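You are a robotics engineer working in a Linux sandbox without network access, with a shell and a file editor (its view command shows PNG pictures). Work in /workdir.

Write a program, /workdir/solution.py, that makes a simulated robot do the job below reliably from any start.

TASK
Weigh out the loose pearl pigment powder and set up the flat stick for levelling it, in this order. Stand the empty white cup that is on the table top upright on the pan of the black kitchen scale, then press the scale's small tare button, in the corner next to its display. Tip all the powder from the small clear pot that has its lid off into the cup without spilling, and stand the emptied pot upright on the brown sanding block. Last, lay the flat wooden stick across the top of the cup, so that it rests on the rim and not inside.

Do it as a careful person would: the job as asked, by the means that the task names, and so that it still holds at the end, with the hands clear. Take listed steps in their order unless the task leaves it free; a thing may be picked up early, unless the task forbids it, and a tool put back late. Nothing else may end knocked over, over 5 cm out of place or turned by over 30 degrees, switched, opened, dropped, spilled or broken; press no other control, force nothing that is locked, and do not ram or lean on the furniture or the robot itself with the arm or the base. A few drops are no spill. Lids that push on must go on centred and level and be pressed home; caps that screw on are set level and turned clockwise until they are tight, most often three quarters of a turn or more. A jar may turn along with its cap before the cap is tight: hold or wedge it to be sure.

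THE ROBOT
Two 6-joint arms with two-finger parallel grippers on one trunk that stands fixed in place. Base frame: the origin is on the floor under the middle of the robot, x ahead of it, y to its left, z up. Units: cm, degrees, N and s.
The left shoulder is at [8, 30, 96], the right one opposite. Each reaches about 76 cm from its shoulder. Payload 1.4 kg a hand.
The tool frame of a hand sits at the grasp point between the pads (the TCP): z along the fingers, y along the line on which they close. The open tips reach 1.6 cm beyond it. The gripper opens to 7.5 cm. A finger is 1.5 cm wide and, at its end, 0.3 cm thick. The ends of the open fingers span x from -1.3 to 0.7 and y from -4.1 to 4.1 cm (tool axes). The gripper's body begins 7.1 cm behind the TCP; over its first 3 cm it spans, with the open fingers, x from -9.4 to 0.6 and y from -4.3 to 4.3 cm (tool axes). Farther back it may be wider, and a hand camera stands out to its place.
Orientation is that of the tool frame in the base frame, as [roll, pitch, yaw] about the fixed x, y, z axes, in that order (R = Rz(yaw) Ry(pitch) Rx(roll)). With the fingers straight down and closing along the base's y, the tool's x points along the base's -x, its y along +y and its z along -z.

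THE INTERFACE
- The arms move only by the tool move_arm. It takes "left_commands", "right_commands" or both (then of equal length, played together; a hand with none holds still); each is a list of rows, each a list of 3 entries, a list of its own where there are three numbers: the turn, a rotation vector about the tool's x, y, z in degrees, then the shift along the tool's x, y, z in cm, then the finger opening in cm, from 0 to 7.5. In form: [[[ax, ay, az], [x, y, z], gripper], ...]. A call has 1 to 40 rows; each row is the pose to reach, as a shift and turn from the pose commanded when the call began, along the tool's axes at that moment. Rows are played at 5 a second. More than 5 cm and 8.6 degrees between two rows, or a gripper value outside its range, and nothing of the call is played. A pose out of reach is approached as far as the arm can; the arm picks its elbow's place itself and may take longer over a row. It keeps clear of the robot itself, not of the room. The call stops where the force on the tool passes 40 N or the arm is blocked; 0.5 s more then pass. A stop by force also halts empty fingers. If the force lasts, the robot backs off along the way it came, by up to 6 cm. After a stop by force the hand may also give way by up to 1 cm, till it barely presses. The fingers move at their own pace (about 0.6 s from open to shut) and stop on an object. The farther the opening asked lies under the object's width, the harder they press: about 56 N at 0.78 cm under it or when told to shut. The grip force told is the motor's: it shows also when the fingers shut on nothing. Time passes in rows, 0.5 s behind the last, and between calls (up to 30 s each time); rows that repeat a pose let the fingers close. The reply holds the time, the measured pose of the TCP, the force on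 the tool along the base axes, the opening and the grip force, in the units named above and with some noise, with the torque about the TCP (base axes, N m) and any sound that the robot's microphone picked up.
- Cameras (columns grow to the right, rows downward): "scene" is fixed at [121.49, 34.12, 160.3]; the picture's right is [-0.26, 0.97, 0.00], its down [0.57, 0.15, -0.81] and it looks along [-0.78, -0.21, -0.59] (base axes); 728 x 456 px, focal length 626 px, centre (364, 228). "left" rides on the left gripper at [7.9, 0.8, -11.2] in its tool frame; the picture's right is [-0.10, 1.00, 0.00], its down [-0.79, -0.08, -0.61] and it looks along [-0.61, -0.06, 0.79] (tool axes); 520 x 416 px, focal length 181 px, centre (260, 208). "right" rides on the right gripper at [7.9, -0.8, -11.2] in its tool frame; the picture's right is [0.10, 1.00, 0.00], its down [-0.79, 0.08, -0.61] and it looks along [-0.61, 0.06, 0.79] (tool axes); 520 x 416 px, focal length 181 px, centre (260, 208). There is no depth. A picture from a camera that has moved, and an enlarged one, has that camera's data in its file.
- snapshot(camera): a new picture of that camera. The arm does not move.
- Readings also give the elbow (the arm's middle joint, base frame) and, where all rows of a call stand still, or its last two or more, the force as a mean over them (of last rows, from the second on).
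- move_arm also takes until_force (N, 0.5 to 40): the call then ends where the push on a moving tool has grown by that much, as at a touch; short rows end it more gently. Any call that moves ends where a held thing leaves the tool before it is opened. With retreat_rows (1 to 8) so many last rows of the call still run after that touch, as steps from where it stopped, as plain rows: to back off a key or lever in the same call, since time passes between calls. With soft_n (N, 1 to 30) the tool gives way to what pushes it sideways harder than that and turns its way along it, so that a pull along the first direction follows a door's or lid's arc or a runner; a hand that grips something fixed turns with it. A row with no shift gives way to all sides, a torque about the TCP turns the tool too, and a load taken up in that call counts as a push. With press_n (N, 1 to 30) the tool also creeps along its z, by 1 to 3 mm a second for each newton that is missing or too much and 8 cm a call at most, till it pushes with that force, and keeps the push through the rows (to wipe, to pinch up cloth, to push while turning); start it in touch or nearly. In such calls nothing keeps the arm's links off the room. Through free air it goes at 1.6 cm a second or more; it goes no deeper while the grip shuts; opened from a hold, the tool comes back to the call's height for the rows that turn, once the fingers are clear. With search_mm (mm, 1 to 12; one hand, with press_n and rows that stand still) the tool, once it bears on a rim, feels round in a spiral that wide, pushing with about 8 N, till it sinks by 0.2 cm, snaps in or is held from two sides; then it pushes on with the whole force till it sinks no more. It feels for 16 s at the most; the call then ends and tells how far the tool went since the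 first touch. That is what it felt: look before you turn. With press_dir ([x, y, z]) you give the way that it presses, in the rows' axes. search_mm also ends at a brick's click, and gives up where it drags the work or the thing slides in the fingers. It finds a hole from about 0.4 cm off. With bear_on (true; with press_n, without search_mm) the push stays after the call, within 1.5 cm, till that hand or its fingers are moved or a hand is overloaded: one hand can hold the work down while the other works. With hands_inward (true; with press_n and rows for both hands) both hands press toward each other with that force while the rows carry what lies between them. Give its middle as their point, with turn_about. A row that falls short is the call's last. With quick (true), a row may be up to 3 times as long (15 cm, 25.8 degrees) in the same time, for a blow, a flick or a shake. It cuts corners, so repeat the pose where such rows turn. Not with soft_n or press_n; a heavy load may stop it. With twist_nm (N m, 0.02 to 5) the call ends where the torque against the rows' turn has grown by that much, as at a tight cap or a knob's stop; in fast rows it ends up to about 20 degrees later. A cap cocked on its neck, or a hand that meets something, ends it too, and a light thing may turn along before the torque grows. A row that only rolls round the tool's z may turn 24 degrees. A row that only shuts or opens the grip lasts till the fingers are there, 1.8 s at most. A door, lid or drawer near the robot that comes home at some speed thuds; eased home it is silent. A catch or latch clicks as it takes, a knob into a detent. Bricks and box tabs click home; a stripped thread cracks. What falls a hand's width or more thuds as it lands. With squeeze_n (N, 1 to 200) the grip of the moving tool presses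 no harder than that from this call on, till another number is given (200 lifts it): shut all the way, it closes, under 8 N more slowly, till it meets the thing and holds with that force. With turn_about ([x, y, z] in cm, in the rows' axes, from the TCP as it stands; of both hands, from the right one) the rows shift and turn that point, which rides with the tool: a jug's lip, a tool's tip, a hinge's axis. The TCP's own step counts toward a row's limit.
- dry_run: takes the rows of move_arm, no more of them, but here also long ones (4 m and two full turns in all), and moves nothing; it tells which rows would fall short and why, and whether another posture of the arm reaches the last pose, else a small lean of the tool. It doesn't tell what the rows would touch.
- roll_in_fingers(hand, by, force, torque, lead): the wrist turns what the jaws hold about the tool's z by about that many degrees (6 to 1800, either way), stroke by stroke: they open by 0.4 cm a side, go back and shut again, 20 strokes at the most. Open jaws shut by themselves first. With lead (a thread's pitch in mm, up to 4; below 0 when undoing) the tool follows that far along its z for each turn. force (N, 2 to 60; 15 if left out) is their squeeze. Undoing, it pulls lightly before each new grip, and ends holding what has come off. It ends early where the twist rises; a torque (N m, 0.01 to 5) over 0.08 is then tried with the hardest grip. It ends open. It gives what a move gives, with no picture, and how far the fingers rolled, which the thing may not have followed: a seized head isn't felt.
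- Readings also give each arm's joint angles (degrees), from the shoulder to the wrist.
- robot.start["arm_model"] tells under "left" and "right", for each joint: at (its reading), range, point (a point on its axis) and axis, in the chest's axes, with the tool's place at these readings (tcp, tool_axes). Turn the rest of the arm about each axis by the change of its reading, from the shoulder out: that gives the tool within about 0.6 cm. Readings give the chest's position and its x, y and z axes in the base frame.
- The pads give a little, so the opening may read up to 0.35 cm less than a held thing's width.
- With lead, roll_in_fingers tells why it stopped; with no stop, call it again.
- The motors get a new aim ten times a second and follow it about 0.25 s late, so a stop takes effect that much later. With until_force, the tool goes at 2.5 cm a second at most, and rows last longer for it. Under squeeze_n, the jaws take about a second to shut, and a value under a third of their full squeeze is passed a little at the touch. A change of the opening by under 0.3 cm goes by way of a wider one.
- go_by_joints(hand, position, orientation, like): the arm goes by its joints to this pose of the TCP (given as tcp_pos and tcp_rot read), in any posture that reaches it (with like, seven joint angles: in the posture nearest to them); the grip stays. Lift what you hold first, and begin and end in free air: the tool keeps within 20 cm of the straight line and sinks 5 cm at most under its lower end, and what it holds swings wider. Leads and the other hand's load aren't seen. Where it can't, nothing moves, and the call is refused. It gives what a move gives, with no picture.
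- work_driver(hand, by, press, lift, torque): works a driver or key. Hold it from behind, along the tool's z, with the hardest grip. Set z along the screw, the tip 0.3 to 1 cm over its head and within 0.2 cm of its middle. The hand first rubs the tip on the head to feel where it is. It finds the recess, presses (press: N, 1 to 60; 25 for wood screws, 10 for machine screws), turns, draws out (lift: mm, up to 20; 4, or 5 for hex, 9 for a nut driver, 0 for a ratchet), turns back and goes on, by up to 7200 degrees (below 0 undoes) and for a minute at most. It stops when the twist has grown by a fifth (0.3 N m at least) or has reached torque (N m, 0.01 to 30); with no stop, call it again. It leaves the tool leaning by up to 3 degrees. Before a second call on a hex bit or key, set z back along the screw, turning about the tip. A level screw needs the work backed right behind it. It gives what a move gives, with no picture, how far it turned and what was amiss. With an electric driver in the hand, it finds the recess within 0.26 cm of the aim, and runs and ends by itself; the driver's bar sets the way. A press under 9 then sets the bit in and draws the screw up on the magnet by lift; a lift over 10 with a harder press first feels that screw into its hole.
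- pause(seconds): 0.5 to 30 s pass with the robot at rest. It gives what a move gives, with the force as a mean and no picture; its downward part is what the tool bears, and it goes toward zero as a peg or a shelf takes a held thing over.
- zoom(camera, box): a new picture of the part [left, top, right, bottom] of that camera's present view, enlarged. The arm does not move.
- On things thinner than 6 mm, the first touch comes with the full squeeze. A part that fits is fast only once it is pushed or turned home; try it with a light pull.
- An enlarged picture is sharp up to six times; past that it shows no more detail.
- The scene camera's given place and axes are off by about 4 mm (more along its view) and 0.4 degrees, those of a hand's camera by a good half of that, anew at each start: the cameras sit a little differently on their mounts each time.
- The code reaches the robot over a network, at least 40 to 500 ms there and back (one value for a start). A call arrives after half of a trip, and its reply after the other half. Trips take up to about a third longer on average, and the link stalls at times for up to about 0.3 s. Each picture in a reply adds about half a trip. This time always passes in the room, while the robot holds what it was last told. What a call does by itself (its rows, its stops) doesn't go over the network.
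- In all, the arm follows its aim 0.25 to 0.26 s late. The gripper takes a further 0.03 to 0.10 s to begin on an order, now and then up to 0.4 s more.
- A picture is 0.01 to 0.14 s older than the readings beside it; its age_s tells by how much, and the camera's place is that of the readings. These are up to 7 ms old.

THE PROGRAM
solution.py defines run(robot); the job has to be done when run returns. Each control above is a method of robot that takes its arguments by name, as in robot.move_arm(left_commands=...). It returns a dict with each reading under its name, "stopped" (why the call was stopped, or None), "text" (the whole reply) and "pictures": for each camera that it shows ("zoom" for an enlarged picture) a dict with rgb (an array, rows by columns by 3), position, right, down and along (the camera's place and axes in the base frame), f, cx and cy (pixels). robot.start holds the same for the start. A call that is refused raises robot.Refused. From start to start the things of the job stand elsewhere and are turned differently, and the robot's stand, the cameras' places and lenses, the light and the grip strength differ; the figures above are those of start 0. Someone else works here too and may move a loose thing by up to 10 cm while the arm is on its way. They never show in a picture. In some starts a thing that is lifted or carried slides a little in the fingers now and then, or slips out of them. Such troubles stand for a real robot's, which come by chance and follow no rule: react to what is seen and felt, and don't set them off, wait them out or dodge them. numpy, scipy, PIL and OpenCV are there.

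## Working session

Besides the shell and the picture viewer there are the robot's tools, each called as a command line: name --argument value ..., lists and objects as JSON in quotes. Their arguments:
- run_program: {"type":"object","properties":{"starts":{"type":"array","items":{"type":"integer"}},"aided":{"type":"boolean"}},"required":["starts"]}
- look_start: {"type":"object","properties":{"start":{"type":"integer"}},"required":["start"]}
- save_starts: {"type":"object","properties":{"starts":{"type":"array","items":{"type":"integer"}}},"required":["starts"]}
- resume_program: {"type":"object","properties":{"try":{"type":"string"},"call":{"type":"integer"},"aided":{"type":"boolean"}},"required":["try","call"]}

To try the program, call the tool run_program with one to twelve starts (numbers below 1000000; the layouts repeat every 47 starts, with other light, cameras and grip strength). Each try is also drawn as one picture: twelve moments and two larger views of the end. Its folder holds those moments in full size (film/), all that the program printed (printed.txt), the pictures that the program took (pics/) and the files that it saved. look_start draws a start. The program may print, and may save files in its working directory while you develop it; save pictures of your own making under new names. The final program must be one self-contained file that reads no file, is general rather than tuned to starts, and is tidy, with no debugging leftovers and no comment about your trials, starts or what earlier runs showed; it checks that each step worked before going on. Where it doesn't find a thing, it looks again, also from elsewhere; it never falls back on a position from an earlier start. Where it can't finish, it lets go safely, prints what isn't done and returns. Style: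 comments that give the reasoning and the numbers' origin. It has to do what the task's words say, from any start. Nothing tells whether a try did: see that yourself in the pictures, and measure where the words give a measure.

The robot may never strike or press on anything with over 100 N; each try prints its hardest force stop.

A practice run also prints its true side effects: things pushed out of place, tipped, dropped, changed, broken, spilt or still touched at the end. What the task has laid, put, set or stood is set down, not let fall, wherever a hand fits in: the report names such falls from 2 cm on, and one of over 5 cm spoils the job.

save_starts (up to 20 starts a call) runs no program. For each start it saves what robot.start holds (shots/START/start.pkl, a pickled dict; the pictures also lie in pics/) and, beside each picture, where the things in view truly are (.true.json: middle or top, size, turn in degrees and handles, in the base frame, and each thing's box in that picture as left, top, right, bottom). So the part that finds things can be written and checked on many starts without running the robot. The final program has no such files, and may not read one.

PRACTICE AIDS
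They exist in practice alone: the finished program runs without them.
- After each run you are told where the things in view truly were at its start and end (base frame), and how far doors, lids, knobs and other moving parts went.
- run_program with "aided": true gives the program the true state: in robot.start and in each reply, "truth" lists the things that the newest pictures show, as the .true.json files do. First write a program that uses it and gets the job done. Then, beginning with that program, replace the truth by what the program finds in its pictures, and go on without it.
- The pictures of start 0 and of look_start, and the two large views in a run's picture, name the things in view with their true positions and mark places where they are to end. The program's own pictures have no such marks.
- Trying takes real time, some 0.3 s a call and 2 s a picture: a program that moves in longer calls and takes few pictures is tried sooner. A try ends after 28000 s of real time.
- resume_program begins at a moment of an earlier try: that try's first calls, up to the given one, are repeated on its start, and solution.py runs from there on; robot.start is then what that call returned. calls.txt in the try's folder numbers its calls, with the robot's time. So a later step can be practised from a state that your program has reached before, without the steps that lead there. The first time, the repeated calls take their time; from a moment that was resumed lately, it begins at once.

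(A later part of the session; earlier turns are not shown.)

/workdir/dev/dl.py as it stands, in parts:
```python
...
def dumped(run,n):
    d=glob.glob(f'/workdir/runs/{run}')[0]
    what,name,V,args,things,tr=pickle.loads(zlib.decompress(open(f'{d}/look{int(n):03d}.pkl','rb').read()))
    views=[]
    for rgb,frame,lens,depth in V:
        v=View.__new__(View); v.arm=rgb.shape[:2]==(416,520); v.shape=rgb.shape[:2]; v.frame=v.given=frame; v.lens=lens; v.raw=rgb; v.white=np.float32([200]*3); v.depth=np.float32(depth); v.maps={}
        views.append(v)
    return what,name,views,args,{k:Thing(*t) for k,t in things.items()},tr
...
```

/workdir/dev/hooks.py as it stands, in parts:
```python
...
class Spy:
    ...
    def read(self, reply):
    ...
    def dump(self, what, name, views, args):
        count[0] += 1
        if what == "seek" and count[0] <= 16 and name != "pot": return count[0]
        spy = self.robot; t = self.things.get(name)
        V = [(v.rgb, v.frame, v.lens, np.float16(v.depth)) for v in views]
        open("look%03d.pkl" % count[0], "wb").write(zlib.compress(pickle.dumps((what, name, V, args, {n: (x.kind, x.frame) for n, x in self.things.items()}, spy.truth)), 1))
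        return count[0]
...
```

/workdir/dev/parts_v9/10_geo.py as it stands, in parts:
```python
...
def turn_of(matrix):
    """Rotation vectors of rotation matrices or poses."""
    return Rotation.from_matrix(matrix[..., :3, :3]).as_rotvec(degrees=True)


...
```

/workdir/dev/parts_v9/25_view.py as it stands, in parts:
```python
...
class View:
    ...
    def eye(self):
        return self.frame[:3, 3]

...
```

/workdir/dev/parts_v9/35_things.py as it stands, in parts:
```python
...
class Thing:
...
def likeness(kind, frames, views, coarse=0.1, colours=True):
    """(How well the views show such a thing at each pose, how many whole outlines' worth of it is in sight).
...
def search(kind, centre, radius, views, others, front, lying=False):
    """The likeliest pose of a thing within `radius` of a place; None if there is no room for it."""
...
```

```bash
cd /workdir && grep -v "^route\|^cal \|settle" runs/057_start1071/log.txt | awk '/in hand stick/{f=1} f' | cut -c1-200 | head -120
```

```text
in hand stick [ 53.03  27.88 104.33] [ 0.13 -0.1  -0.02] [-0.17 -1.28  0.74] 0.42
     #43 call 165 t=423 err [ 0.13  0.68 -0.17] expected err [-0.    0.58 -0.15]
left behind False
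release False 0
    TRUTH stick [ 57.7   2.3 105.9] [105.5, 106.3] -105.0 2
far cup [57.59  2.99 91.8 ] 0.42 near 0.42
look cup [57.59  2.99 91.8 ] 0.42 outline 0.44 rise 0.0
     #44 call 168 t=428 True err [-0.11  0.49  0.05]
in hand stick [ 58.03   2.81 105.5 ] [ 0.01 -0.16 -0.  ] [-0.64 -0.81  0.98] 0.57
     #45 call 168 t=428 err [ 0.33  0.51 -0.3 ] expected err [ 0.17  0.54 -0.3 ]
release False 0
    TRUTH stick [ 57.3   2.7 103.1] [102.8, 103.5] -105.0 2
    TRUTH stick [ 57.3   2.5 101.8] [101.3, 102.2] -105.0 2
    TRUTH stick [ 57.3   2.5 101.4] [101.2, 101.5] -105.0 0
far stick [ 57.38   3.08 101.3 ] 0.5 near 0.5
look stick [ 57.38   3.08 101.3 ] 0.5 outline 0.53 rise 0.0
     #46 call 174 t=438 True err [0.08 0.58 0.  ]
far scale [55.97  2.83 90.  ] 0.48 near 0.48
look scale [55.97  2.83 90.  ] 0.48 outline 0.48 rise 0.0
     #47 call 177 t=455 True err [-0.03  0.63  0.  ]
far cup [57.7   2.95 91.8 ] 0.39 near 0.39
look cup [57.7   2.95 91.8 ] 0.39 outline 0.44 rise 0.0
     #48 call 178 t=455 True err [0.   0.45 0.05]
far block [ 61.28 -25.59  90.  ] 0.35 near 0.18
look block [ 61.28 -25.59  90.  ] 0.35 outline 0.35 rise 0.0
     #49 call 179 t=455 True err [-0.62  6.21  0.  ]
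far pot [ 63.64 -34.87  90.  ] 0.4 near 0.42
look pot [ 62.04 -31.38  93.  ] 0.42 outline 0.45 rise 0.0
     #50 call 180 t=455 True err [0.14 0.52 0.  ]
far stick [ 57.38   3.08 101.3 ] 0.51 near 0.51
look stick [ 57.38   3.08 101.3 ] 0.51 outline 0.54 rise 0.0
     #51 call 181 t=455 True err [0.08 0.58 0.  ]
plan 6.008156906309548 right of 14
no match right
far pot [ 63.63 -34.55  90.  ] -0.23 near 0.31
look pot [ 61.99 -31.32  93.  ] 0.31 outline 0.5 rise 0.0
     #52 call 184 t=465 True err [0.09 0.58 0.  ]
far pot [ 67.76 -21.98  90.  ] 0.06 near 0.34
look pot [ 62.   -31.23  93.  ] 0.34 outline 0.43 rise 0.0
     #53 call 188 t=470 True err [0.1  0.67 0.  ]
gap 5.17
    TRUTH pot [ 61.8 -32.   96.9] [94.6, 99.2] -36.0 1
in hand pot [ 61.86 -31.39  94.76] [ 0.04 -0.2   0.01] [-0.09  0.13 -0.  ] 0.41
     #54 call 192 t=476 err [0.11 0.61 0.06] expected err [0.05 0.81 0.05]
left behind False
release False 0
    TRUTH pot [ 61.  -26.2  99.2] [96.9, 101.5] 15.0 1
far block [ 62.11 -31.29  90.  ] 0.36 near -0.27
look block [ 62.11 -31.29  90.  ] 0.36 outline 0.38 rise 0.21999999999999997
     #55 call 195 t=481 True err [0.21 0.51 0.  ]
in hand pot [ 61.11 -25.74  97.18] [-0.07  0.09 -0.07] [ 0.25  0.03 -0.  ] 0.29
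     #56 call 195 t=481 err [0.19 0.44 0.18] expected err [0.29 0.45 0.24]
release False 0
    TRUTH pot [ 61.9 -31.7  98.5] [96.3, 100.8] 14.0 1
far block [ 62.21 -31.31  90.  ] 0.3 near 0.3
look block [ 62.21 -31.31  90.  ] 0.3 outline 0.43 rise 0.21999999999999997
     #57 call 198 t=486 True err [0.31 0.49 0.  ]
in hand pot [ 62.1  -31.18  96.5 ] [ 0.17  0.13 -0.05] [-0.09  1.13  0.  ] 0.34
     #58 call 198 t=486 err [0.22 0.57 0.2 ] expected err [0.2  0.32 0.26]
release False 0
    TRUTH pot [ 62.  -31.9  95.6] [93.4, 97.9] 14.0 1
    TRUTH pot [ 62.  -31.9  96. ] [93.7, 98.3] 15.0 2
    TRUTH pot [ 61.9 -31.9  95.4] [93.1, 97.8] 14.0 2
    TRUTH pot [ 62.  -32.   95.3] [93.0, 97.6] 14.0 2
    TRUTH pot [ 62.1 -32.   95.2] [93.0, 97.4] 14.0 0
far pot [ 62.36 -31.44  93.  ] 0.36 near 0.36
look pot [ 62.36 -31.44  93.  ] 0.36 outline 0.48 rise -0.22000000000000003
     #59 call 206 t=498 True err [0.26 0.56 0.  ]
far scale [55.98  2.8  90.  ] 0.49 near 0.49
look scale [55.98  2.8  90.  ] 0.49 outline 0.49 rise 0.0
     #60 call 208 t=507 True err [-0.02  0.6   0.  ]
far cup [57.71  2.94 91.8 ] 0.38 near 0.38
look cup [57.71  2.94 91.8 ] 0.38 outline 0.42 rise 0.0
     #61 call 209 t=507 True err [0.01 0.44 0.05]
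far block [ 61.27 -25.62  90.  ] 0.33 near 0.18
look block [ 61.27 -25.62  90.  ] 0.33 outline 0.33 rise 0.0
     #62 call 210 t=507 True err [-0.63  6.18  0.  ]
far pot [ 63.95 -35.    90.  ] 0.37 near 0.44
look pot [ 62.3  -31.51  93.  ] 0.44 outline 0.47 rise 0.0
     #63 call 211 t=507 True err [0.2  0.49 0.  ]
far stick [ 57.41   3.05 101.3 ] 0.5 near 0.5
look stick [ 57.41   3.05 101.3 ] 0.5 outline 0.54 rise 0.0
     #64 call 212 t=507 True err [0.11 0.55 0.  ]
plan 6.025577690695497 right of 14
no match right
far pot [ 63.89 -34.67  90.  ] -0.21 near 0.26
look pot [ 62.27 -31.44  93.  ] 0.26 outline 0.48 rise 0.0
     #65 call 215 t=518 True err [0.17 0.56 0.  ]
far pot [ 68.83 -22.63  90.  ] 0.09 near 0.4
look pot [ 62.27 -31.42  93.  ] 0.4 outline 0.48 rise 0.0
     #66 call 219 t=522 True err [0.17 0.58 0.  ]
gap 5.19
    TRUTH pot [ 62.  -32.   96.7] [94.4, 99.0] 14.0 1
in hand pot [ 62.07 -31.46  94.6 ] [ 0.   -0.04 -0.01] [-0.03  1.05 -0.  ] 0.41
     #67 call 223 t=529 err [0.16 0.54 0.1 ] expected err [0.12 0.58 0.11]
left behind False
release False 0
    TRUTH pot [ 61.  -26.5  99.3] [97.0, 101.6] 54.0 2
far block [ 62.16 -31.28  90.  ] 0.27 near -0.26
look block [ 62.16 -31.28  90.  ] 0.27 outline 0.39 rise 0.21999999999999997
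     #68 call 226 t=533 True err [0.26 0.52 0.  ]
in hand pot [ 61.15 -25.93  97.24] [-0.02  0.11 -0.06] [ 0.36  0.26 -0.  ] 0.33
     #69 call 226 t=533 err [0.14 0.57 0.14] expected err [0.22 0.51 0.2 ]
release False 0
    TRUTH pot [ 62.  -31.7  98.5] [96.2, 100.7] 54.0 1
far block [ 62.16 -31.26  90.  ] 0.31 near 0.31
look block [ 62.17 -31.26  90.  ] 0.31 outline 0.44 rise 0.21999999999999997
     #70 call 229 t=537 True err [0.27 0.54 0.  ]
in hand pot [ 62.15 -31.2   96.43] [-0.02 -0.07 -0.03] [-0.32  0.62 -0.  ] 0.35
     #71 call 229 t=537 err [0.17 0.53 0.13] expected err [0.13 0.57 0.16]
release False 0
    TRUTH pot [ 61.9 -31.7  95.6] [93.3, 97.9] 54.0 2
    TRUTH pot [ 61.9 -31.8  96.5] [94.2, 98.8] 54.0 2
    TRUTH pot [ 62.  -31.9  95.4] [93.0, 97.7] 54.0 2
    TRUTH pot [ 62.1 -31.8  95.2] [93.0, 97.4] 54.0 0
far pot [ 62.3  -31.26  93.  ] 0.37 near 0.37
look pot [ 62.3  -31.26  93.  ] 0.37 outline 0.49 rise -0.22000000000000003
     #72 call 236 t=548 True err [0.2  0.54 0.  ]
far scale [55.98  2.83 90.  ] 0.49 near 0.49
look scale [55.98  2.83 90.  ] 0.49 outline 0.49 rise 0.0
```

View /workdir/dev/m0.png

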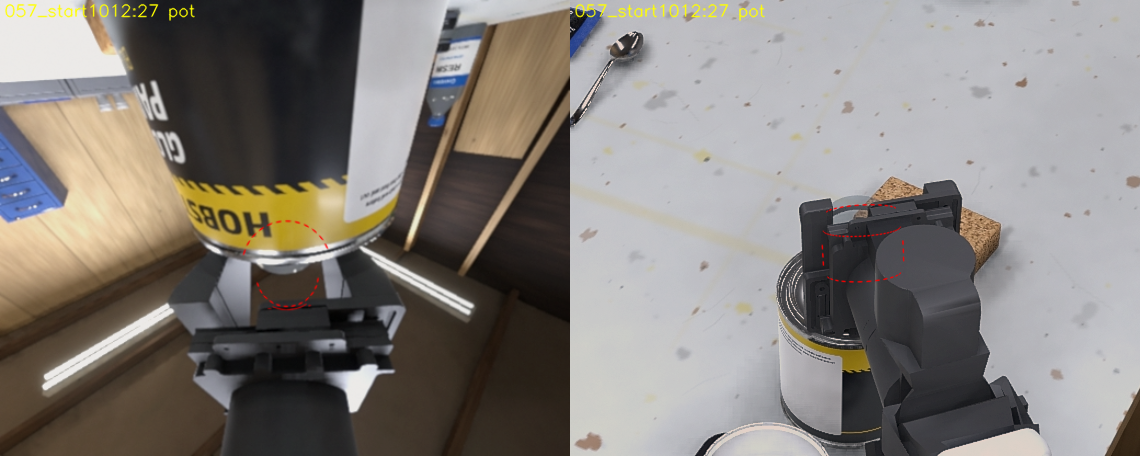

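```bash
cd /workdir && python3 dev/dl.py 057_start1071:49 057_start1071:50 -h; cat dev/load.py; cat dev/build.sh; ls dev | head -100; ls runs/*/look*.pkl | wc -l
```

```text
import glob,pickle,json,sys,time
sys.path.insert(0,'/workdir/dev')
from mont import mont
def note(*a): pass
for f in sorted(glob.glob('/workdir/dev/parts/*.py')):
    if '90_' not in f: exec(compile(open(f).read(),f,'exec'))
np.set_printoptions(linewidth=220, suppress=True, precision=2)
KIND={'mixing cup':'cup','pearl pigment pot':'pot','gloss paint tin':'tin','sanding block':'block','stir stick':'stick','kitchen scale':'scale','lid':'lid'}
def probe(d):
    pics,q=pickle.load(open(d+'/views.pkl','rb')); P=[p for _,p,_ in pics]
    return mosaic([P[0],P[2],P[1],P[3]]),P[4:]
def u8(c): return np.ascontiguousarray(np.uint8((c*220).clip(0,255))[...,::-1])
def truth(s):
    T={}
    for c in ['scene']:
        for t in json.load(open(f'/workdir/shots/{s}/pics/000_{c}.true.json'))['things']:
            k=KIND.get(t['name'])
            if k and k not in('tin','lid'): T[k]=(np.array(t['centre'][:2]+t['foot_top_z'][:1]),0. if k=='scale' else t['yaw'])
    f=T['scale'][0]
    T['tinL']=(f+[-3,25,0],0); T['tinR']=(f+[4,-17,0],0); T['lid']=(f+[-9,-17,0],0)
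    return T
def draw(im,v,t,col=(0,0,255)):
    e,pp=looks(t.kind,((v.eye-t.foot)@t.frame[:3,:3])[None]); e=e.reshape(-1,2,3)
    for a,b in v.project(apply(t.frame,e.reshape(-1,3)))[0].reshape(-1,2,2):
        m=a+(b-a)*.25; n=a+(b-a)*.75
        if abs(m).max()<5000: cv2.line(im,tuple((m*16).astype(int).tolist()),tuple((n*16).astype(int).tolist()),col,1,cv2.LINE_AA,4)
    return im
def world(s):
    T=truth(s); st=pickle.load(open(f'/workdir/shots/{s}/start.pkl','rb'))
    class R: start=st
    return [Arm(R,x) for x in('left','right')],{n:Thing(n[:3] if n.startswith('tin') else n,pose(about(2,y),f)) for n,(f,y) in T.items()}
cd /workdir; cat dev/parts/10_geo.py dev/note.py $(ls dev/parts/*.py | grep -v 10_geo) dev/hooks.py > solution.py; python3 -c "import ast;ast.parse(open('solution.py').read())"
base.py
build.sh
cal.py
calref.pkl
calrep.py
col.py
diag173.py
diag173b.py
disp.py
dl.py
ed.py
ex2.py
ex3.py
final.sh
force.py
held.py
hooks.py
job_old.py
lag.py
load.py
m0.png
m1.png
m2.png
mock.py
mont.py
note.py
ov.py
parts
parts_v1
parts_v2
parts_v3
parts_v4
parts_v5
parts_v6
parts_v7
parts_v8
parts_v9
pm.py
probe_cal.py
probe_views.py
r173.pkl
reg.py
rep.py
solution_clean_v6.py
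solution_clean_v7.py
solution_clean_v8.py
solution_clean_v9.py
solution_instr_v6.py
study1.py
study2.py
study3.py
study4.py
t1.py
t10.py
t11.py
t12.py
t13.py
t14.py
t15.py
t16.py
t17.py
t18.py
t19.py
t2.py
t20.py
t21.py
t22.py
t23.py
t24.py
t25.py
t26.py
t27.py
t28.py
t29.py
t3.py
t30.py
t31.py
t32.py
t33.py
t34.py
t35.py
t36.py
t37.py
t4.py
t40.py
t41.py
t5.py
t50.py
t51.py
t52.py
t53.py
t54.py
t6.py
t7.py
t8.py
t9.py
tab.py
truthio.py
4237
```

View /workdir/dev/m0.png

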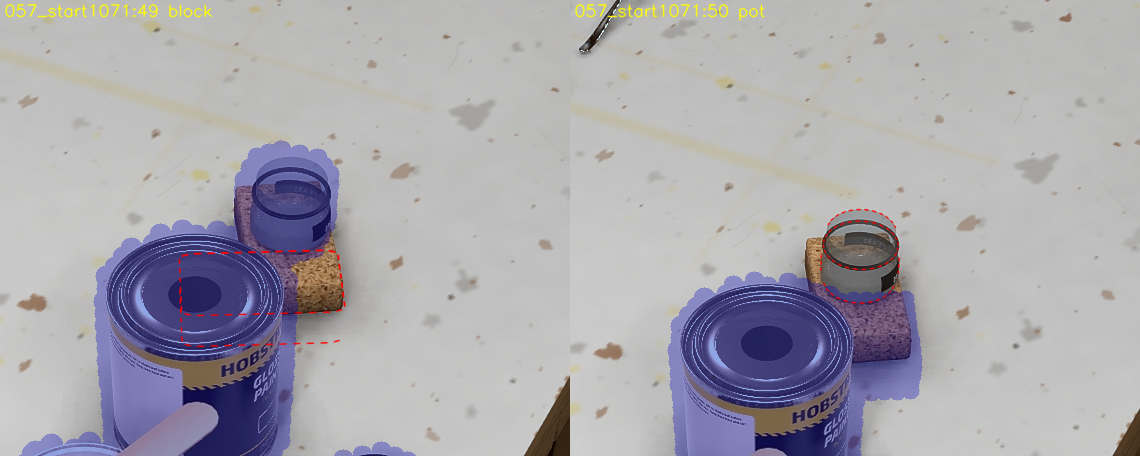

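```bash
cd /workdir && cat dev/hooks.py; cat dev/note.py; nproc; cat dev/held.py | head -50; ls -d runs/*/ | sed 's/_start.*//' | uniq -c | tail -40 | tr '\n' ' '; df -h /workdir | tail -1
```

```text
import pickle, zlib, traceback, time
class Spy:
    KIND = {'mixing cup':'cup','pearl pigment pot':'pot','gloss paint tin':'tin','sanding block':'block','stir stick':'stick','kitchen scale':'scale','lid':'lid'}
    def __init__(self, robot):
        self.robot, self.start, self.truth, self.n, self.clock, self.Refused = robot, robot.start, {}, 0, 0, robot.Refused
        self.read(robot.start)
    def read(self, reply):
        self.clock = reply.get("clock", self.clock)
        if "heard" in reply["text"]: note("  ", reply["text"][reply["text"].index("heard"):][:80])
        for t in reply.get("truth") or []:
            k = self.KIND.get(t["name"])
            if not k or t["centre"][0] > 88: continue
            if k == "tin": k += "L" if t["centre"][1] > self.truth.get("scale", [[0, 10]])[0][1] else "R"
            new = (np.array(t["centre"]), t["foot_top_z"], t["yaw"], t["tilt"])
            if k in self.truth and k[:3] != "tin" and (np.linalg.norm(new[0] - self.truth[k][0]) > 0.15 or abs(new[3] - self.truth[k][3]) > 1):
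                note("    TRUTH", k, *new)
            self.truth[k] = new
    def __getattr__(self, name):
        def call(**k):
            self.n += 1
            r = getattr(self.robot, name)(**k); self.read(r)
            with open("rows.pkl", "ab") as f: pickle.dump((self.n, name, k, {a: b for a, b in r.items() if a != "pictures"}), f)
            return r
        return call
def hook():
    seek, in_hand, look = Eyes.seek, Eyes.in_hand, Eyes.look
    count = [0]
    def dump(self, what, name, views, args):
        count[0] += 1
        if what == "seek" and count[0] <= 16 and name != "pot": return count[0]
        spy = self.robot; t = self.things.get(name)
        V = [(v.rgb, v.frame, v.lens, np.float16(v.depth)) for v in views]
        open("look%03d.pkl" % count[0], "wb").write(zlib.compress(pickle.dumps((what, name, V, args, {n: (x.kind, x.frame) for n, x in self.things.items()}, spy.truth)), 1))
        return count[0]
    def err(self, name, t):
        T = self.robot.truth.get(name)
        return (t.foot + t.top) / 2 - T[0] if T and t else ""
    def seek2(self, name, views, *a, **k):
        r = seek(self, name, views, *a, **k)
        note("     #%d call %d t=%.0f err" % (dump(self, "seek", name, views, a), self.robot.n, self.robot.clock), err(self, name, self.things.get(name)))
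        return r
    def look2(self, name, views):
        old = self.things[name].frame
        r = look(self, name, views)
        note("     #%d call %d t=%.0f %s err" % (dump(self, "seek", name, views, (old[:3, 3], 12, old)), self.robot.n, self.robot.clock, r), err(self, name, self.things.get(name)))
        return r
    Eyes.look = look2
    def in_hand2(self, name, expected, tool, views):
        r = in_hand(self, name, expected, tool, views)
        note("     #%d call %d t=%.0f err" % (dump(self, "hand", name, views, (expected, r and r.frame, tool)), self.robot.n, self.robot.clock), err(self, name, r), "expected err", err(self, name, Thing(name, expected)))
        return r
    Eyes.seek, Eyes.in_hand = seek2, in_hand2
hook()
_run = run
def run(robot):
    try:
        _run(Spy(robot))
    except Exception:
        note(traceback.format_exc()); print(traceback.format_exc()[-300:])
    note("END cpu", time.process_time(), "MB", __import__("resource").getrusage(0).ru_maxrss // 1000)

np.set_printoptions(linewidth=220, suppress=True, precision=2)
def note(*a):
    with open("log.txt", "a") as f:
        print(*a, file=f)
2
# dataset of held looks with a clean expected pose
__name__='x'
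exec(open('/workdir/dev/dl.py').read())
import os,re
def held_set(prefix='017'):
    out=[]
    for d in sorted(glob.glob(f'/workdir/runs/{prefix}_start*')):
        run=os.path.basename(d); L=open(d+'/log.txt').read().split('\n'); fresh=False
        for i,l in enumerate(L):
            if l.startswith('gap'): fresh=True; gap=float(l.split()[1])
            if l.startswith('in hand'):
                n=int(re.search(r'#(\d+)',L[i+1]).group(1))
                what,name,views,args,things,tr=dumped(run,n)
                exp,found,tool=args
                if fresh: hold=np.linalg.inv(exp)@tool; k=0
                fresh=False; exp=tool@np.linalg.inv(hold)
                out.append(dict(run=run,n=n,name=name,views=views,exp=exp,tool=tool,things=things,truth=tr[name],k=k,hold=hold,gap=gap)); k+=1
    return out
      1 runs/015       1 runs/016      12 runs/017       8 runs/018       8 runs/019       1 runs/020       1 runs/021       1 runs/022       8 runs/023       9 runs/024       9 runs/025       1 runs/026       9 runs/029       4 runs/031       9 runs/032       8 runs/033       8 runs/034       8 runs/035       8 runs/036       8 runs/037       1 runs/039       1 runs/040       1 runs/041       1 runs/042       1 runs/043       8 runs/044       8 runs/045       1 runs/046       1 runs/047       8 runs/048       8 runs/049       1 runs/050       8 runs/056       3 runs/057 /dev/vda        252G   12G   70G  15% /
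```

```bash
cd /workdir && cat > dev/t60.py <<'EOF'
__name__='x'
exec(open('/workdir/dev/dl.py').read())
import os,re
rows=[]
for d in sorted(glob.glob('/workdir/runs/0[2-5]*_start*')):
    if not os.path.exists(d+'/log.txt'): continue
    run=os.path.basename(d); L=open(d+'/log.txt').read().split('\n')
    for i,l in enumerate(L):
        if l.startswith('in hand'):
            m=re.search(r'#(\d+)',L[i+1])
            if not m: continue
            n=int(m.group(1))
            try: what,name,views,args,things,tr=dumped(run,n)
            except Exception as e: continue
            if len(args)<3: continue
            exp,found,tool=args
            se,she=likeness(name,exp[None],views); 
            if found is None: sf=shf=[np.nan]; ch=np.eye(4)
            else: sf,shf=likeness(name,found[None],views); ch=np.linalg.inv(exp)@found
            T=tr.get(name)
            mid=lambda f:(Thing(name,f).foot+Thing(name,f).top)/2
            ee=np.linalg.norm(mid(exp)-T[0]) if T else np.nan
            ef=np.linalg.norm(mid(found)-T[0]) if T and found is not None else np.nan
            rows.append((run,n,name,se[0],she[0],sf[0],shf[0],np.linalg.norm(ch[:3,3]),np.linalg.norm(turn_of(ch)),ee,ef))
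pickle.dump(rows,open('/workdir/dev/t60.pkl','wb'))
for r in rows:
    if r[7]>1.2 or r[8]>12 or r[4]<0.5 or np.isnan(r[5]): print(r[0],r[1],r[2],' '.join('%.2f'%x for x in r[3:]))
for k in('cup','pot','stick'): print(k,np.percentile([r[4] for r in rows if r[2]==k],[0,1,5,25,50,75]),sum(r[2]==k for r in rows))
EOF
time python3 dev/t60.py
```

```text
023_start1 30 pot -0.37 1.55 0.43 1.26 4.57 17.47 1.18 3.16
023_start1 31 pot -0.25 1.97 0.38 1.52 4.89 26.59 4.01 0.38
024_start15 27 pot -0.53 0.47 0.34 0.45 0.26 1.38 0.27 0.11
024_start7 39 pot -0.19 0.43 0.23 0.38 0.46 0.67 0.19 0.37
024_start7 41 pot -0.18 1.84 nan nan 0.00 0.00 1.80 nan
025_start79 27 pot -0.09 0.43 0.34 0.50 0.12 1.81 nan nan
025_start87 19 cup 0.20 0.91 0.39 0.91 1.36 6.59 nan nan
029_start71 22 cup 0.03 1.84 0.39 1.91 2.46 10.55 1.69 0.13
029_start89 20 cup 0.25 1.37 0.40 1.44 1.46 8.79 0.65 0.38
029_start89 23 cup 0.14 1.33 0.38 1.39 2.19 5.17 2.62 2.12
029_start89 27 cup 0.07 1.23 0.39 1.21 1.97 6.86 0.31 1.30
029_start91 27 pot -0.08 0.40 0.25 0.38 0.25 2.33 0.31 0.29
031_start70 29 cup 0.09 1.77 0.37 1.86 1.38 20.43 1.47 1.18
033_start117 20 cup 0.09 1.67 0.33 1.67 1.08 12.76 1.15 0.97
033_start70 19 cup 0.08 1.49 0.39 1.54 1.36 12.71 1.11 1.47
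033_start89 21 cup -0.00 1.07 0.34 1.14 1.99 12.96 0.98 0.57
034_start144 27 pot 0.08 0.47 0.30 0.45 0.16 1.05 nan nan
036_start162 29 pot -0.41 1.79 0.29 1.83 2.07 4.42 nan nan
036_start163 21 cup 0.09 1.27 0.47 1.33 1.38 5.49 nan nan
037_start166 27 pot -0.63 1.34 0.37 1.16 1.81 3.79 nan nan
037_start166 35 pot -0.53 1.52 0.38 1.45 2.29 5.23 nan nan
050_start190 36 pot -0.40 1.66 0.18 1.81 3.21 1.36 3.52 0.45
050_start190 42 stick -0.34 0.93 nan nan 0.00 0.00 0.35 nan
050_start190 44 stick -0.24 0.95 nan nan 0.00 0.00 0.23 nan
057_start1012 27 pot -0.11 0.24 0.49 0.93 4.01 30.26 0.41 3.26
cup [0.91 0.99 1.1  1.51 1.76 1.83] 215
pot [0.24 0.47 0.97 1.37 1.6  1.76] 482
stick [0.8  0.82 0.83 0.87 0.88 0.92] 170
real	1m0.218s
user	0m53.031s
sys	0m3.216s
```

```bash
cd /workdir && cat > dev/t61.py <<'EOF'
__name__='x'
exec(open('/workdir/dev/dl.py').read())
import os,re
rows=[]
for d in sorted(glob.glob('/workdir/runs/0[2-5]*_start*')):
    if not os.path.exists(d+'/log.txt'): continue
    run=os.path.basename(d); L=open(d+'/log.txt').read().split('\n')
    for i,l in enumerate(L):
        if l.startswith('look '):
            m=re.search(r'#(\d+) call \d+ t=\d+ (\w+)',L[i+1])
            if not m: continue
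            n=int(m.group(1))
            try: what,name,views,args,things,tr=dumped(run,n)
            except Exception as e: continue
            if len(args)<3: continue
            old=args[2]; new=things[name]; kind=new.kind
            so,sho=likeness(kind,old[None],views); sn,shn=likeness(kind,new.frame[None],views)
            T=tr.get(name); mid=lambda t:(t.foot+t.top)/2
            eo=np.linalg.norm(mid(Thing(kind,old))-T[0]) if T else np.nan
            en=np.linalg.norm(mid(new)-T[0]) if T else np.nan
            rows.append((run,n,name,m.group(2),len(views),so[0],sho[0],sn[0],shn[0],np.linalg.norm(new.foot-old[:3,3]),eo,en))
pickle.dump(rows,open('/workdir/dev/t61.pkl','wb'))
for r in rows:
    if r[9]>1.5 or r[3]!='True': print(*r[:5],' '.join('%.2f'%x for x in r[5:]))
for k in('cup','pot','stick','block','scale'):
  for nv in (1,2): print(k,nv,np.percentile([r[6] for r in rows if r[2]==k and r[4]==nv] or [0],[0,1,5,25,50,75]),sum(r[2]==k and r[4]==nv for r in rows))
EOF
time python3 dev/t61.py
```

```text
024_start16 18 cup True 2 -0.11 1.84 0.37 1.84 8.53 8.66 1.15
024_start18 36 block True 2 -0.74 1.47 0.48 1.00 9.19 8.96 0.93
024_start20 19 scale True 2 -0.67 0.62 0.46 0.84 5.07 5.39 0.35
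024_start25 17 cup True 2 -0.11 1.91 0.38 2.00 8.98 8.89 0.89
024_start26 25 cup False 2 0.03 1.87 0.03 1.87 0.00 1.50 1.50
024_start26 26 cup True 2 -0.15 1.80 0.23 1.74 2.44 2.71 1.26
024_start26 27 cup True 2 0.15 1.93 0.28 0.50 15.04 1.26 14.95
025_start89 19 cup False 2 -0.04 1.49 -0.04 1.49 0.00 nan nan
025_start89 20 cup True 1 -0.02 1.00 0.22 0.97 10.15 nan nan
025_start89 21 cup False 2 -0.08 1.56 -0.08 1.56 0.00 nan nan
025_start89 23 cup False 2 -0.09 1.50 -0.09 1.50 0.00 nan nan
025_start89 24 cup False 2 -0.27 1.36 -0.27 1.36 0.00 nan nan
025_start89 25 cup False 2 -0.08 1.51 -0.08 1.51 0.00 nan nan
025_start89 27 cup False 2 -0.09 1.51 -0.09 1.51 0.00 nan nan
025_start89 28 cup False 2 -0.26 1.34 -0.26 1.34 0.00 nan nan
025_start89 29 cup False 2 -0.24 1.49 -0.24 1.49 0.00 nan nan
025_start89 31 cup False 2 -0.05 1.47 -0.05 1.47 0.00 nan nan
025_start89 32 cup False 2 -0.28 1.36 -0.28 1.36 0.00 nan nan
025_start89 33 cup False 2 -0.21 1.47 -0.21 1.47 0.00 nan nan
025_start89 35 cup False 2 -0.07 1.49 -0.07 1.49 0.00 nan nan
025_start89 36 cup False 2 -0.27 1.36 -0.27 1.36 0.00 nan nan
025_start89 37 cup False 2 -0.16 1.46 -0.16 1.46 0.00 nan nan
025_start89 39 cup False 2 -0.11 1.41 -0.11 1.41 0.00 nan nan
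025_start89 40 cup False 2 -0.28 1.36 -0.28 1.36 0.00 nan nan
025_start89 41 cup False 2 -0.19 1.49 -0.19 1.49 0.00 nan nan
026_start89 19 cup False 2 -0.05 1.34 -0.05 1.34 0.00 4.78 4.78
026_start89 20 cup False 1 -0.03 1.00 -0.03 1.00 0.00 7.18 7.18
026_start89 22 cup False 2 -0.21 1.41 -0.21 1.41 0.00 4.23 4.23
026_start89 23 cup False 1 0.21 1.00 0.21 1.00 0.00 4.23 4.23
026_start89 25 cup False 2 -0.27 1.37 -0.27 1.37 0.00 4.25 4.25
026_start89 26 cup False 2 -0.49 1.17 -0.49 1.17 0.00 4.25 4.25
026_start89 27 cup False 2 -0.32 1.29 -0.32 1.29 0.00 4.25 4.25
026_start89 28 cup False 1 0.21 1.00 0.21 1.00 0.00 4.25 4.25
026_start89 30 cup False 2 -0.27 1.27 -0.27 1.27 0.00 4.24 4.24
026_start89 31 cup False 2 -0.48 1.19 -0.48 1.19 0.00 4.24 4.24
026_start89 32 cup False 2 -0.29 1.30 -0.29 1.30 0.00 4.24 4.24
026_start89 33 cup False 1 0.21 1.00 0.21 1.00 0.00 4.24 4.24
026_start89 35 cup False 2 -0.25 1.33 -0.25 1.33 0.00 4.22 4.22
026_start89 36 cup False 2 -0.47 1.17 -0.47 1.17 0.00 4.22 4.22
026_start89 37 cup False 2 -0.32 1.33 -0.32 1.33 0.00 4.22 4.22
026_start89 38 cup False 1 0.21 1.00 0.21 1.00 0.00 4.22 4.22
026_start89 40 cup False 2 -0.24 1.33 -0.24 1.33 0.00 4.25 4.25
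026_start89 41 cup False 2 -0.50 1.17 -0.50 1.17 0.00 4.25 4.25
026_start89 42 cup False 2 -0.33 1.30 -0.33 1.30 0.00 4.25 4.25
026_start89 43 cup False 1 0.21 1.00 0.21 1.00 0.00 4.25 4.25
026_start89 45 cup False 2 -0.26 1.36 -0.26 1.36 0.00 4.24 4.24
026_start89 46 cup False 2 -0.50 1.19 -0.50 1.19 0.00 4.24 4.24
026_start89 47 cup False 2 -0.25 1.37 -0.25 1.37 0.00 4.24 4.24
026_start89 48 cup False 1 0.21 1.00 0.21 1.00 0.00 4.24 4.24
029_start48 18 cup True 2 0.08 1.81 0.38 1.84 1.88 1.93 0.21
029_start89 24 cup True 2 0.13 1.33 0.33 1.19 1.71 1.69 0.31
031_start48 19 cup True 2 -0.03 1.86 0.41 1.61 5.78 5.88 0.38
031_start48 23 cup True 2 -0.12 1.93 0.40 1.61 5.32 5.40 0.43
031_start48 27 cup True 2 -0.09 1.89 0.42 1.84 2.50 2.85 0.66
031_start48 31 cup True 2 -0.05 1.91 0.40 1.69 4.89 4.99 0.71
031_start48 35 cup True 2 -0.11 1.96 0.41 1.47 7.13 7.22 0.75
031_start48 39 cup False 2 -0.23 2.00 -0.23 2.00 0.00 5.27 5.27
031_start48 40 cup False 1 -0.22 1.00 -0.22 1.00 0.00 5.27 5.27
031_start48 43 cup False 2 -0.16 1.93 -0.16 1.93 0.00 5.27 5.27
031_start48 44 cup False 1 -0.22 1.00 -0.22 1.00 0.00 5.27 5.27
031_start48 47 cup False 2 -0.18 1.94 -0.18 1.94 0.00 5.27 5.27
031_start48 48 cup False 1 -0.22 1.00 -0.22 1.00 0.00 5.27 5.27
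031_start70 26 cup True 2 -0.18 1.70 0.34 1.71 2.26 2.13 1.08
031_start70 30 cup True 2 -0.20 1.47 0.41 1.47 2.74 2.80 1.07
031_start70 34 cup True 2 -0.13 1.40 0.41 1.49 4.06 4.21 1.12
031_start70 38 cup True 2 -0.11 1.46 0.45 1.36 4.56 4.55 0.92
031_start70 42 cup True 2 -0.14 1.69 0.41 1.61 4.43 4.52 1.03
031_start70 46 cup False 2 -0.24 1.99 -0.24 1.99 0.00 101.86 101.86
031_start70 47 cup False 1 -0.28 1.00 -0.28 1.00 0.00 101.86 101.86
031_start70 50 cup False 2 -0.25 1.94 -0.25 1.94 0.00 101.86 101.86
031_start70 51 cup False 1 -0.28 1.00 -0.28 1.00 0.00 101.86 101.86
031_start89 20 cup False 2 -0.12 1.86 -0.12 1.86 0.00 8.86 8.86
031_start89 21 cup False 1 -0.14 1.00 -0.14 1.00 0.00 8.86 8.86
031_start89 24 cup False 2 -0.14 1.84 -0.14 1.84 0.00 8.86 8.86
031_start89 25 cup False 1 -0.14 1.00 -0.14 1.00 0.00 8.86 8.86
031_start89 28 cup False 2 -0.10 1.81 -0.10 1.81 0.00 8.86 8.86
031_start89 29 cup False 1 -0.13 1.00 -0.13 1.00 0.00 8.86 8.86
031_start89 32 cup False 2 -0.11 1.81 -0.11 1.81 0.00 8.86 8.86
031_start89 33 cup False 1 -0.13 1.00 -0.13 1.00 0.00 8.86 8.86
031_start89 36 cup False 2 -0.16 1.81 -0.16 1.81 0.00 8.86 8.86
031_start89 37 cup False 1 -0.12 1.00 -0.12 1.00 0.00 8.86 8.86
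031_start89 40 cup False 2 -0.17 1.83 -0.17 1.83 0.00 8.86 8.86
031_start89 41 cup False 1 -0.12 1.00 -0.12 1.00 0.00 8.86 8.86
031_start89 44 cup False 2 -0.13 1.77 -0.13 1.77 0.00 8.86 8.86
031_start89 45 cup False 1 -0.12 1.00 -0.12 1.00 0.00 8.86 8.86
031_start89 48 cup False 2 -0.15 1.80 -0.15 1.80 0.00 8.86 8.86
031_start89 49 cup False 1 -0.12 1.00 -0.12 1.00 0.00 8.86 8.86
031_start93 20 cup True 2 -0.19 1.83 0.44 1.40 6.03 6.13 0.07
031_start93 24 cup True 2 -0.18 1.87 0.46 1.47 6.67 6.71 0.18
031_start93 28 cup True 2 -0.04 1.57 0.41 0.97 5.99 6.01 0.15
031_start93 32 cup True 2 -0.05 1.71 0.46 1.37 5.09 5.13 0.06
031_start93 36 cup False 2 -0.16 1.86 -0.16 1.86 0.00 96.53 96.53
031_start93 37 cup False 1 -0.24 1.00 -0.24 1.00 0.00 96.53 96.53
031_start93 40 cup False 2 -0.17 1.93 -0.17 1.93 0.00 96.53 96.53
031_start93 41 cup False 1 -0.26 1.00 -0.26 1.00 0.00 96.53 96.53
031_start93 44 cup False 2 -0.18 1.91 -0.18 1.91 0.00 96.53 96.53
031_start93 45 cup False 1 -0.25 1.00 -0.25 1.00 0.00 96.53 96.53
031_start93 48 cup False 2 -0.18 1.91 -0.18 1.91 0.00 96.53 96.53
031_start93 49 cup False 1 -0.26 1.00 -0.26 1.00 0.00 96.53 96.53
033_start121 33 pot False 2 0.01 1.97 0.01 1.97 0.00 0.36 0.36
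033_start74 48 block False 1 0.23 0.71 0.23 0.71 0.00 0.96 0.96
036_start164 34 pot True 2 0.11 0.79 0.37 0.81 4.22 nan nan
036_start164 35 pot True 2 -0.51 1.31 0.25 1.16 4.09 nan nan
037_start173 24 cup True 2 -0.16 1.50 0.43 1.06 5.26 nan nan
044_start11 50 cup True 2 -0.18 1.41 0.40 1.49 5.56 5.13 0.54
044_start22 49 cup True 2 -0.25 1.29 0.45 0.46 13.35 13.31 0.20
044_start31 50 cup False 2 -0.43 1.24 -0.43 1.24 0.00 14.73 14.73
044_start31 52 cup False 1 -0.54 0.99 -0.54 0.99 0.00 14.73 14.73
044_start32 52 cup True 2 -0.17 1.64 0.38 1.60 5.41 5.07 0.59
044_start9 50 cup True 2 -0.33 1.31 0.40 1.00 4.86 4.73 0.53
057_start1012 28 pot True 2 -0.43 0.93 0.32 1.00 4.23 4.51 0.49
057_start1012 53 block False 1 0.02 0.62 0.02 0.62 0.00 0.30 0.30
057_start1012 54 block False 1 0.02 0.62 0.02 0.62 0.00 0.30 0.30
057_start1071 49 block True 1 0.18 0.25 0.35 0.39 5.74 0.61 6.24
057_start1071 55 block True 2 -0.32 1.31 0.38 1.06 5.76 6.24 0.56
057_start1071 62 block True 1 0.18 0.25 0.33 0.39 5.77 0.58 6.22
057_start1071 68 block True 2 -0.28 1.32 0.27 1.12 5.74 6.22 0.58
057_start1071 75 block None 1 0.17 0.25 0.17 0.25 0.00 0.61 0.61
057_start1071 76 block True 1 0.17 0.25 0.25 0.33 5.67 0.61 6.17
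057_start1071 82 block True 2 -0.27 1.35 0.35 1.11 5.72 6.17 0.56
cup 1 [0.61 0.64 0.73 0.84 0.89 1.  ] 109
cup 2 [0.64 0.85 1.09 1.46 1.7  1.89] 636
pot 1 [0.79 0.83 0.93 1.   1.   1.  ] 78
pot 2 [0.14 0.41 0.81 1.29 1.71 1.79] 483
stick 1 [0.97 0.97 0.98 1.   1.   1.  ] 77
stick 2 [0.78 0.78 0.84 0.93 1.   1.  ] 244
block 1 [0.25 0.25 0.32 0.59 0.71 0.78] 80
block 2 [0.79 0.9  1.2  1.38 1.51 1.58] 91
scale 1 [0.29 0.34 0.47 0.69 0.8  0.85] 86
scale 2 [0.37 0.46 0.71 0.94 1.15 1.48] 173
real	2m14.720s
user	1m56.497s
sys	0m8.614s
```

```bash
cd /workdir && cat > dev/t62.py <<'EOF'
__name__='x'
exec(open('/workdir/dev/dl.py').read())
for run,n in [('023_start1',30),('023_start1',31),('036_start162',29),('037_start166',27),('037_start166',35),('050_start190',36)]:
    what,name,views,args,things,tr=dumped(run,n)
    exp,found,tool=args
    mid=lambda f:(Thing(name,f).foot+Thing(name,f).top)/2
    d=mid(found)-mid(exp)
    print(run,n,'base',d,'tool',d@tool[:3,:3],'tool z',tool[:3,2],'turn',turn_of(np.linalg.inv(exp)@found))
EOF
python3 dev/t62.py; cat dev/force.py | head -60; grep -v "^route\|^cal \|settle" runs/057_start1012/log.txt | tail -32 | cut -c1-160
```

```text
023_start1 30 base [ 1.33 -1.43 -3.58] tool [-3.37  0.17  2.29] tool z [ 0.65 -0.75 -0.1 ] turn [ -0.46 -17.44   0.85]
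023_start1 31 base [-2.11 -1.07 -3.43] tool [ 3.38 -0.22 -2.43] tool z [0.93 0.37 0.02] turn [-0.43 26.58 -0.69]
036_start162 29 base [ 0.05  0.11 -2.07] tool [2.07 0.14 0.07] tool z [ 0.99 -0.13 -0.02] turn [-0.62  4.38 -0.06]
037_start166 27 base [-0.03 -0.14 -1.81] tool [ 1.81 -0.14 -0.05] tool z [ 0.99  0.17 -0.  ] turn [ 0.83 -3.7  -0.  ]
037_start166 35 base [-0.3  -0.13 -2.24] tool [ 2.23 -0.02 -0.38] tool z [0.84 0.54 0.03] turn [1.23 5.08 0.22]
050_start190 36 base [ 0.29  0.49 -3.16] tool [2.06 0.05 2.46] tool z [ 0.46  0.61 -0.64] turn [-1.27 -0.51  0.01]
# usage: force.py START:KIND:FRACTION ...  -> appends a forced-drop hook to solution.py (development only)
import sys,json
S={}
for a in sys.argv[1:]:
    s,k,f=a.split(':')
    t=[t for t in json.load(open(f'/workdir/shots/{int(s)%47}/pics/000_scene.true.json'))['things'] if t['name']=='mixing cup'][0]
    S[tuple(t['centre'][:2])]=(k,eval(f))
open('/workdir/solution.py','a').write('''

FORCE = %r
def force():
    carry, init = Job.carry, Job.__init__
    def init2(self, robot):
        init(self, robot)
        c = robot.truth["cup"][0][:2]
        self.force = next((v for k, v in FORCE.items() if np.linalg.norm(c - k) < 0.3), None)
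        note("FORCE", self.force)
    def carry2(self, poses):
        if self.force and len(poses) > 8:
            k, f = self.force
            if k == self.name or (self.name == "pot" and (k == "full" or k == "empty" and self.emptied and abs(self.way[0][2, 2]) > 0.35)):
                self.force = None
                carry(self, poses[:int(f * len(poses))])
                self.arm.fingers(self.grip.opening, 2)
                self.arm.fingers(0, 3, 20)
                raise Lost()
        carry(self, poses)
    prepare = Job.prepare
    def prepare2(self):
        prepare(self)
        if self.force and self.force[0].startswith("shift"):
            (k, f), self.force = self.force, None
            t = self.things[k[5:]]
            self.things[k[5:]] = Thing(t.kind, shifted(t.frame @ pose(about(2, f[2])), (f[0], f[1], 0)))
    place_stick = Job.place_stick
    def place_stick2(self):
        global cup_on_pan
        if self.force and self.force[0].startswith("cupoff"):
            (k, f), self.force, old = self.force, None, self.things["cup"]
            self.bring("cup", "scale", np.add(PAN, f), lambda *a: True)
            note("FORCED CUP OFF")
            if k == "cupoff":
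                self.things["cup"] = old
            else:
                keep, cup_on_pan = cup_on_pan, lambda *a: True
                place_stick(self)
                cup_on_pan = keep
                return
        place_stick(self)
    Job.place_stick = place_stick2
    Job.carry, Job.__init__, Job.prepare = carry2, init2, prepare2
force()
'''%S)
in hand stick [ 51.93  -0.63 105.63] [-0.18 -0.08 -0.01] [-0.48 -0.04 -0.06] 0.53
     #49 call 175 t=430 err [-0.17 -0.23 -0.37] expected err [-0.21 -0.03 -0.36]
release False 0
    TRUTH stick [ 52.1  -0.4 103.2] [103.0, 103.4] -105.0 1
    TRUTH stick [ 52.1  -0.5 102.2] [102.1, 102.3] -105.0 0
    TRUTH stick [ 52.1  -0.5 101.4] [101.3, 101.5] -105.0 0
far stick [ 51.75  -0.46 101.3 ] 0.51 near 0.51
look stick [ 51.76  -0.47 101.3 ] 0.51 outline 0.55 rise 0.0
     #50 call 181 t=439 True err [-0.34  0.03  0.  ]
far scale [50.48 -0.9  90.  ] 0.49 near 0.49
look scale [50.48 -0.9  90.  ] 0.49 outline 0.49 rise 0.0
     #51 call 184 t=457 True err [-0.52  0.    0.  ]
far cup [52.05 -0.85 91.8 ] 0.36 near 0.36
look cup [52.05 -0.85 91.8 ] 0.36 outline 0.39 rise 0.0
     #52 call 185 t=457 True err [-0.55 -0.15  0.05]
far block [ 56.12 -36.86  90.  ] 0.2 near 0.07
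look block [ 56.49 -36.22  90.  ] 0.07 outline 0.26 rise 0.0
     #53 call 186 t=457 False err [-0.27 -0.14  0.  ]
far block [ 56.12 -36.85  90.  ] 0.2 near 0.09
look block [ 56.47 -36.11  90.  ] 0.09 outline 0.25 rise 0.0
     #54 call 187 t=457 False err [-0.27 -0.14  0.  ]
seek block [(array([ 56.22, -36.85,  90.  ]), 0.28, np.False_)]
     #55 call 192 t=457 err [-0.27 -0.14  0.  ]
seek block [(array([ 56.52, -36.1 ,  90.  ]), 0.31, np.False_)]
     #56 call 206 t=515 err [-0.38 -0.    0.  ]
far pot [ 56.87 -36.34  93.  ] 0.41 near 0.41
look pot [ 56.87 -36.34  93.  ] 0.41 outline 0.46 rise 0.0
     #57 call 207 t=515 True err [-0.33 -0.24  0.  ]
far stick [ 51.76  -0.47 101.3 ] 0.55 near 0.55
look stick [ 51.76  -0.47 101.3 ] 0.55 outline 0.56 rise 0.0
     #58 call 208 t=515 True err [-0.34  0.03  0.  ]
END cpu 71.424524036 MB 363
```

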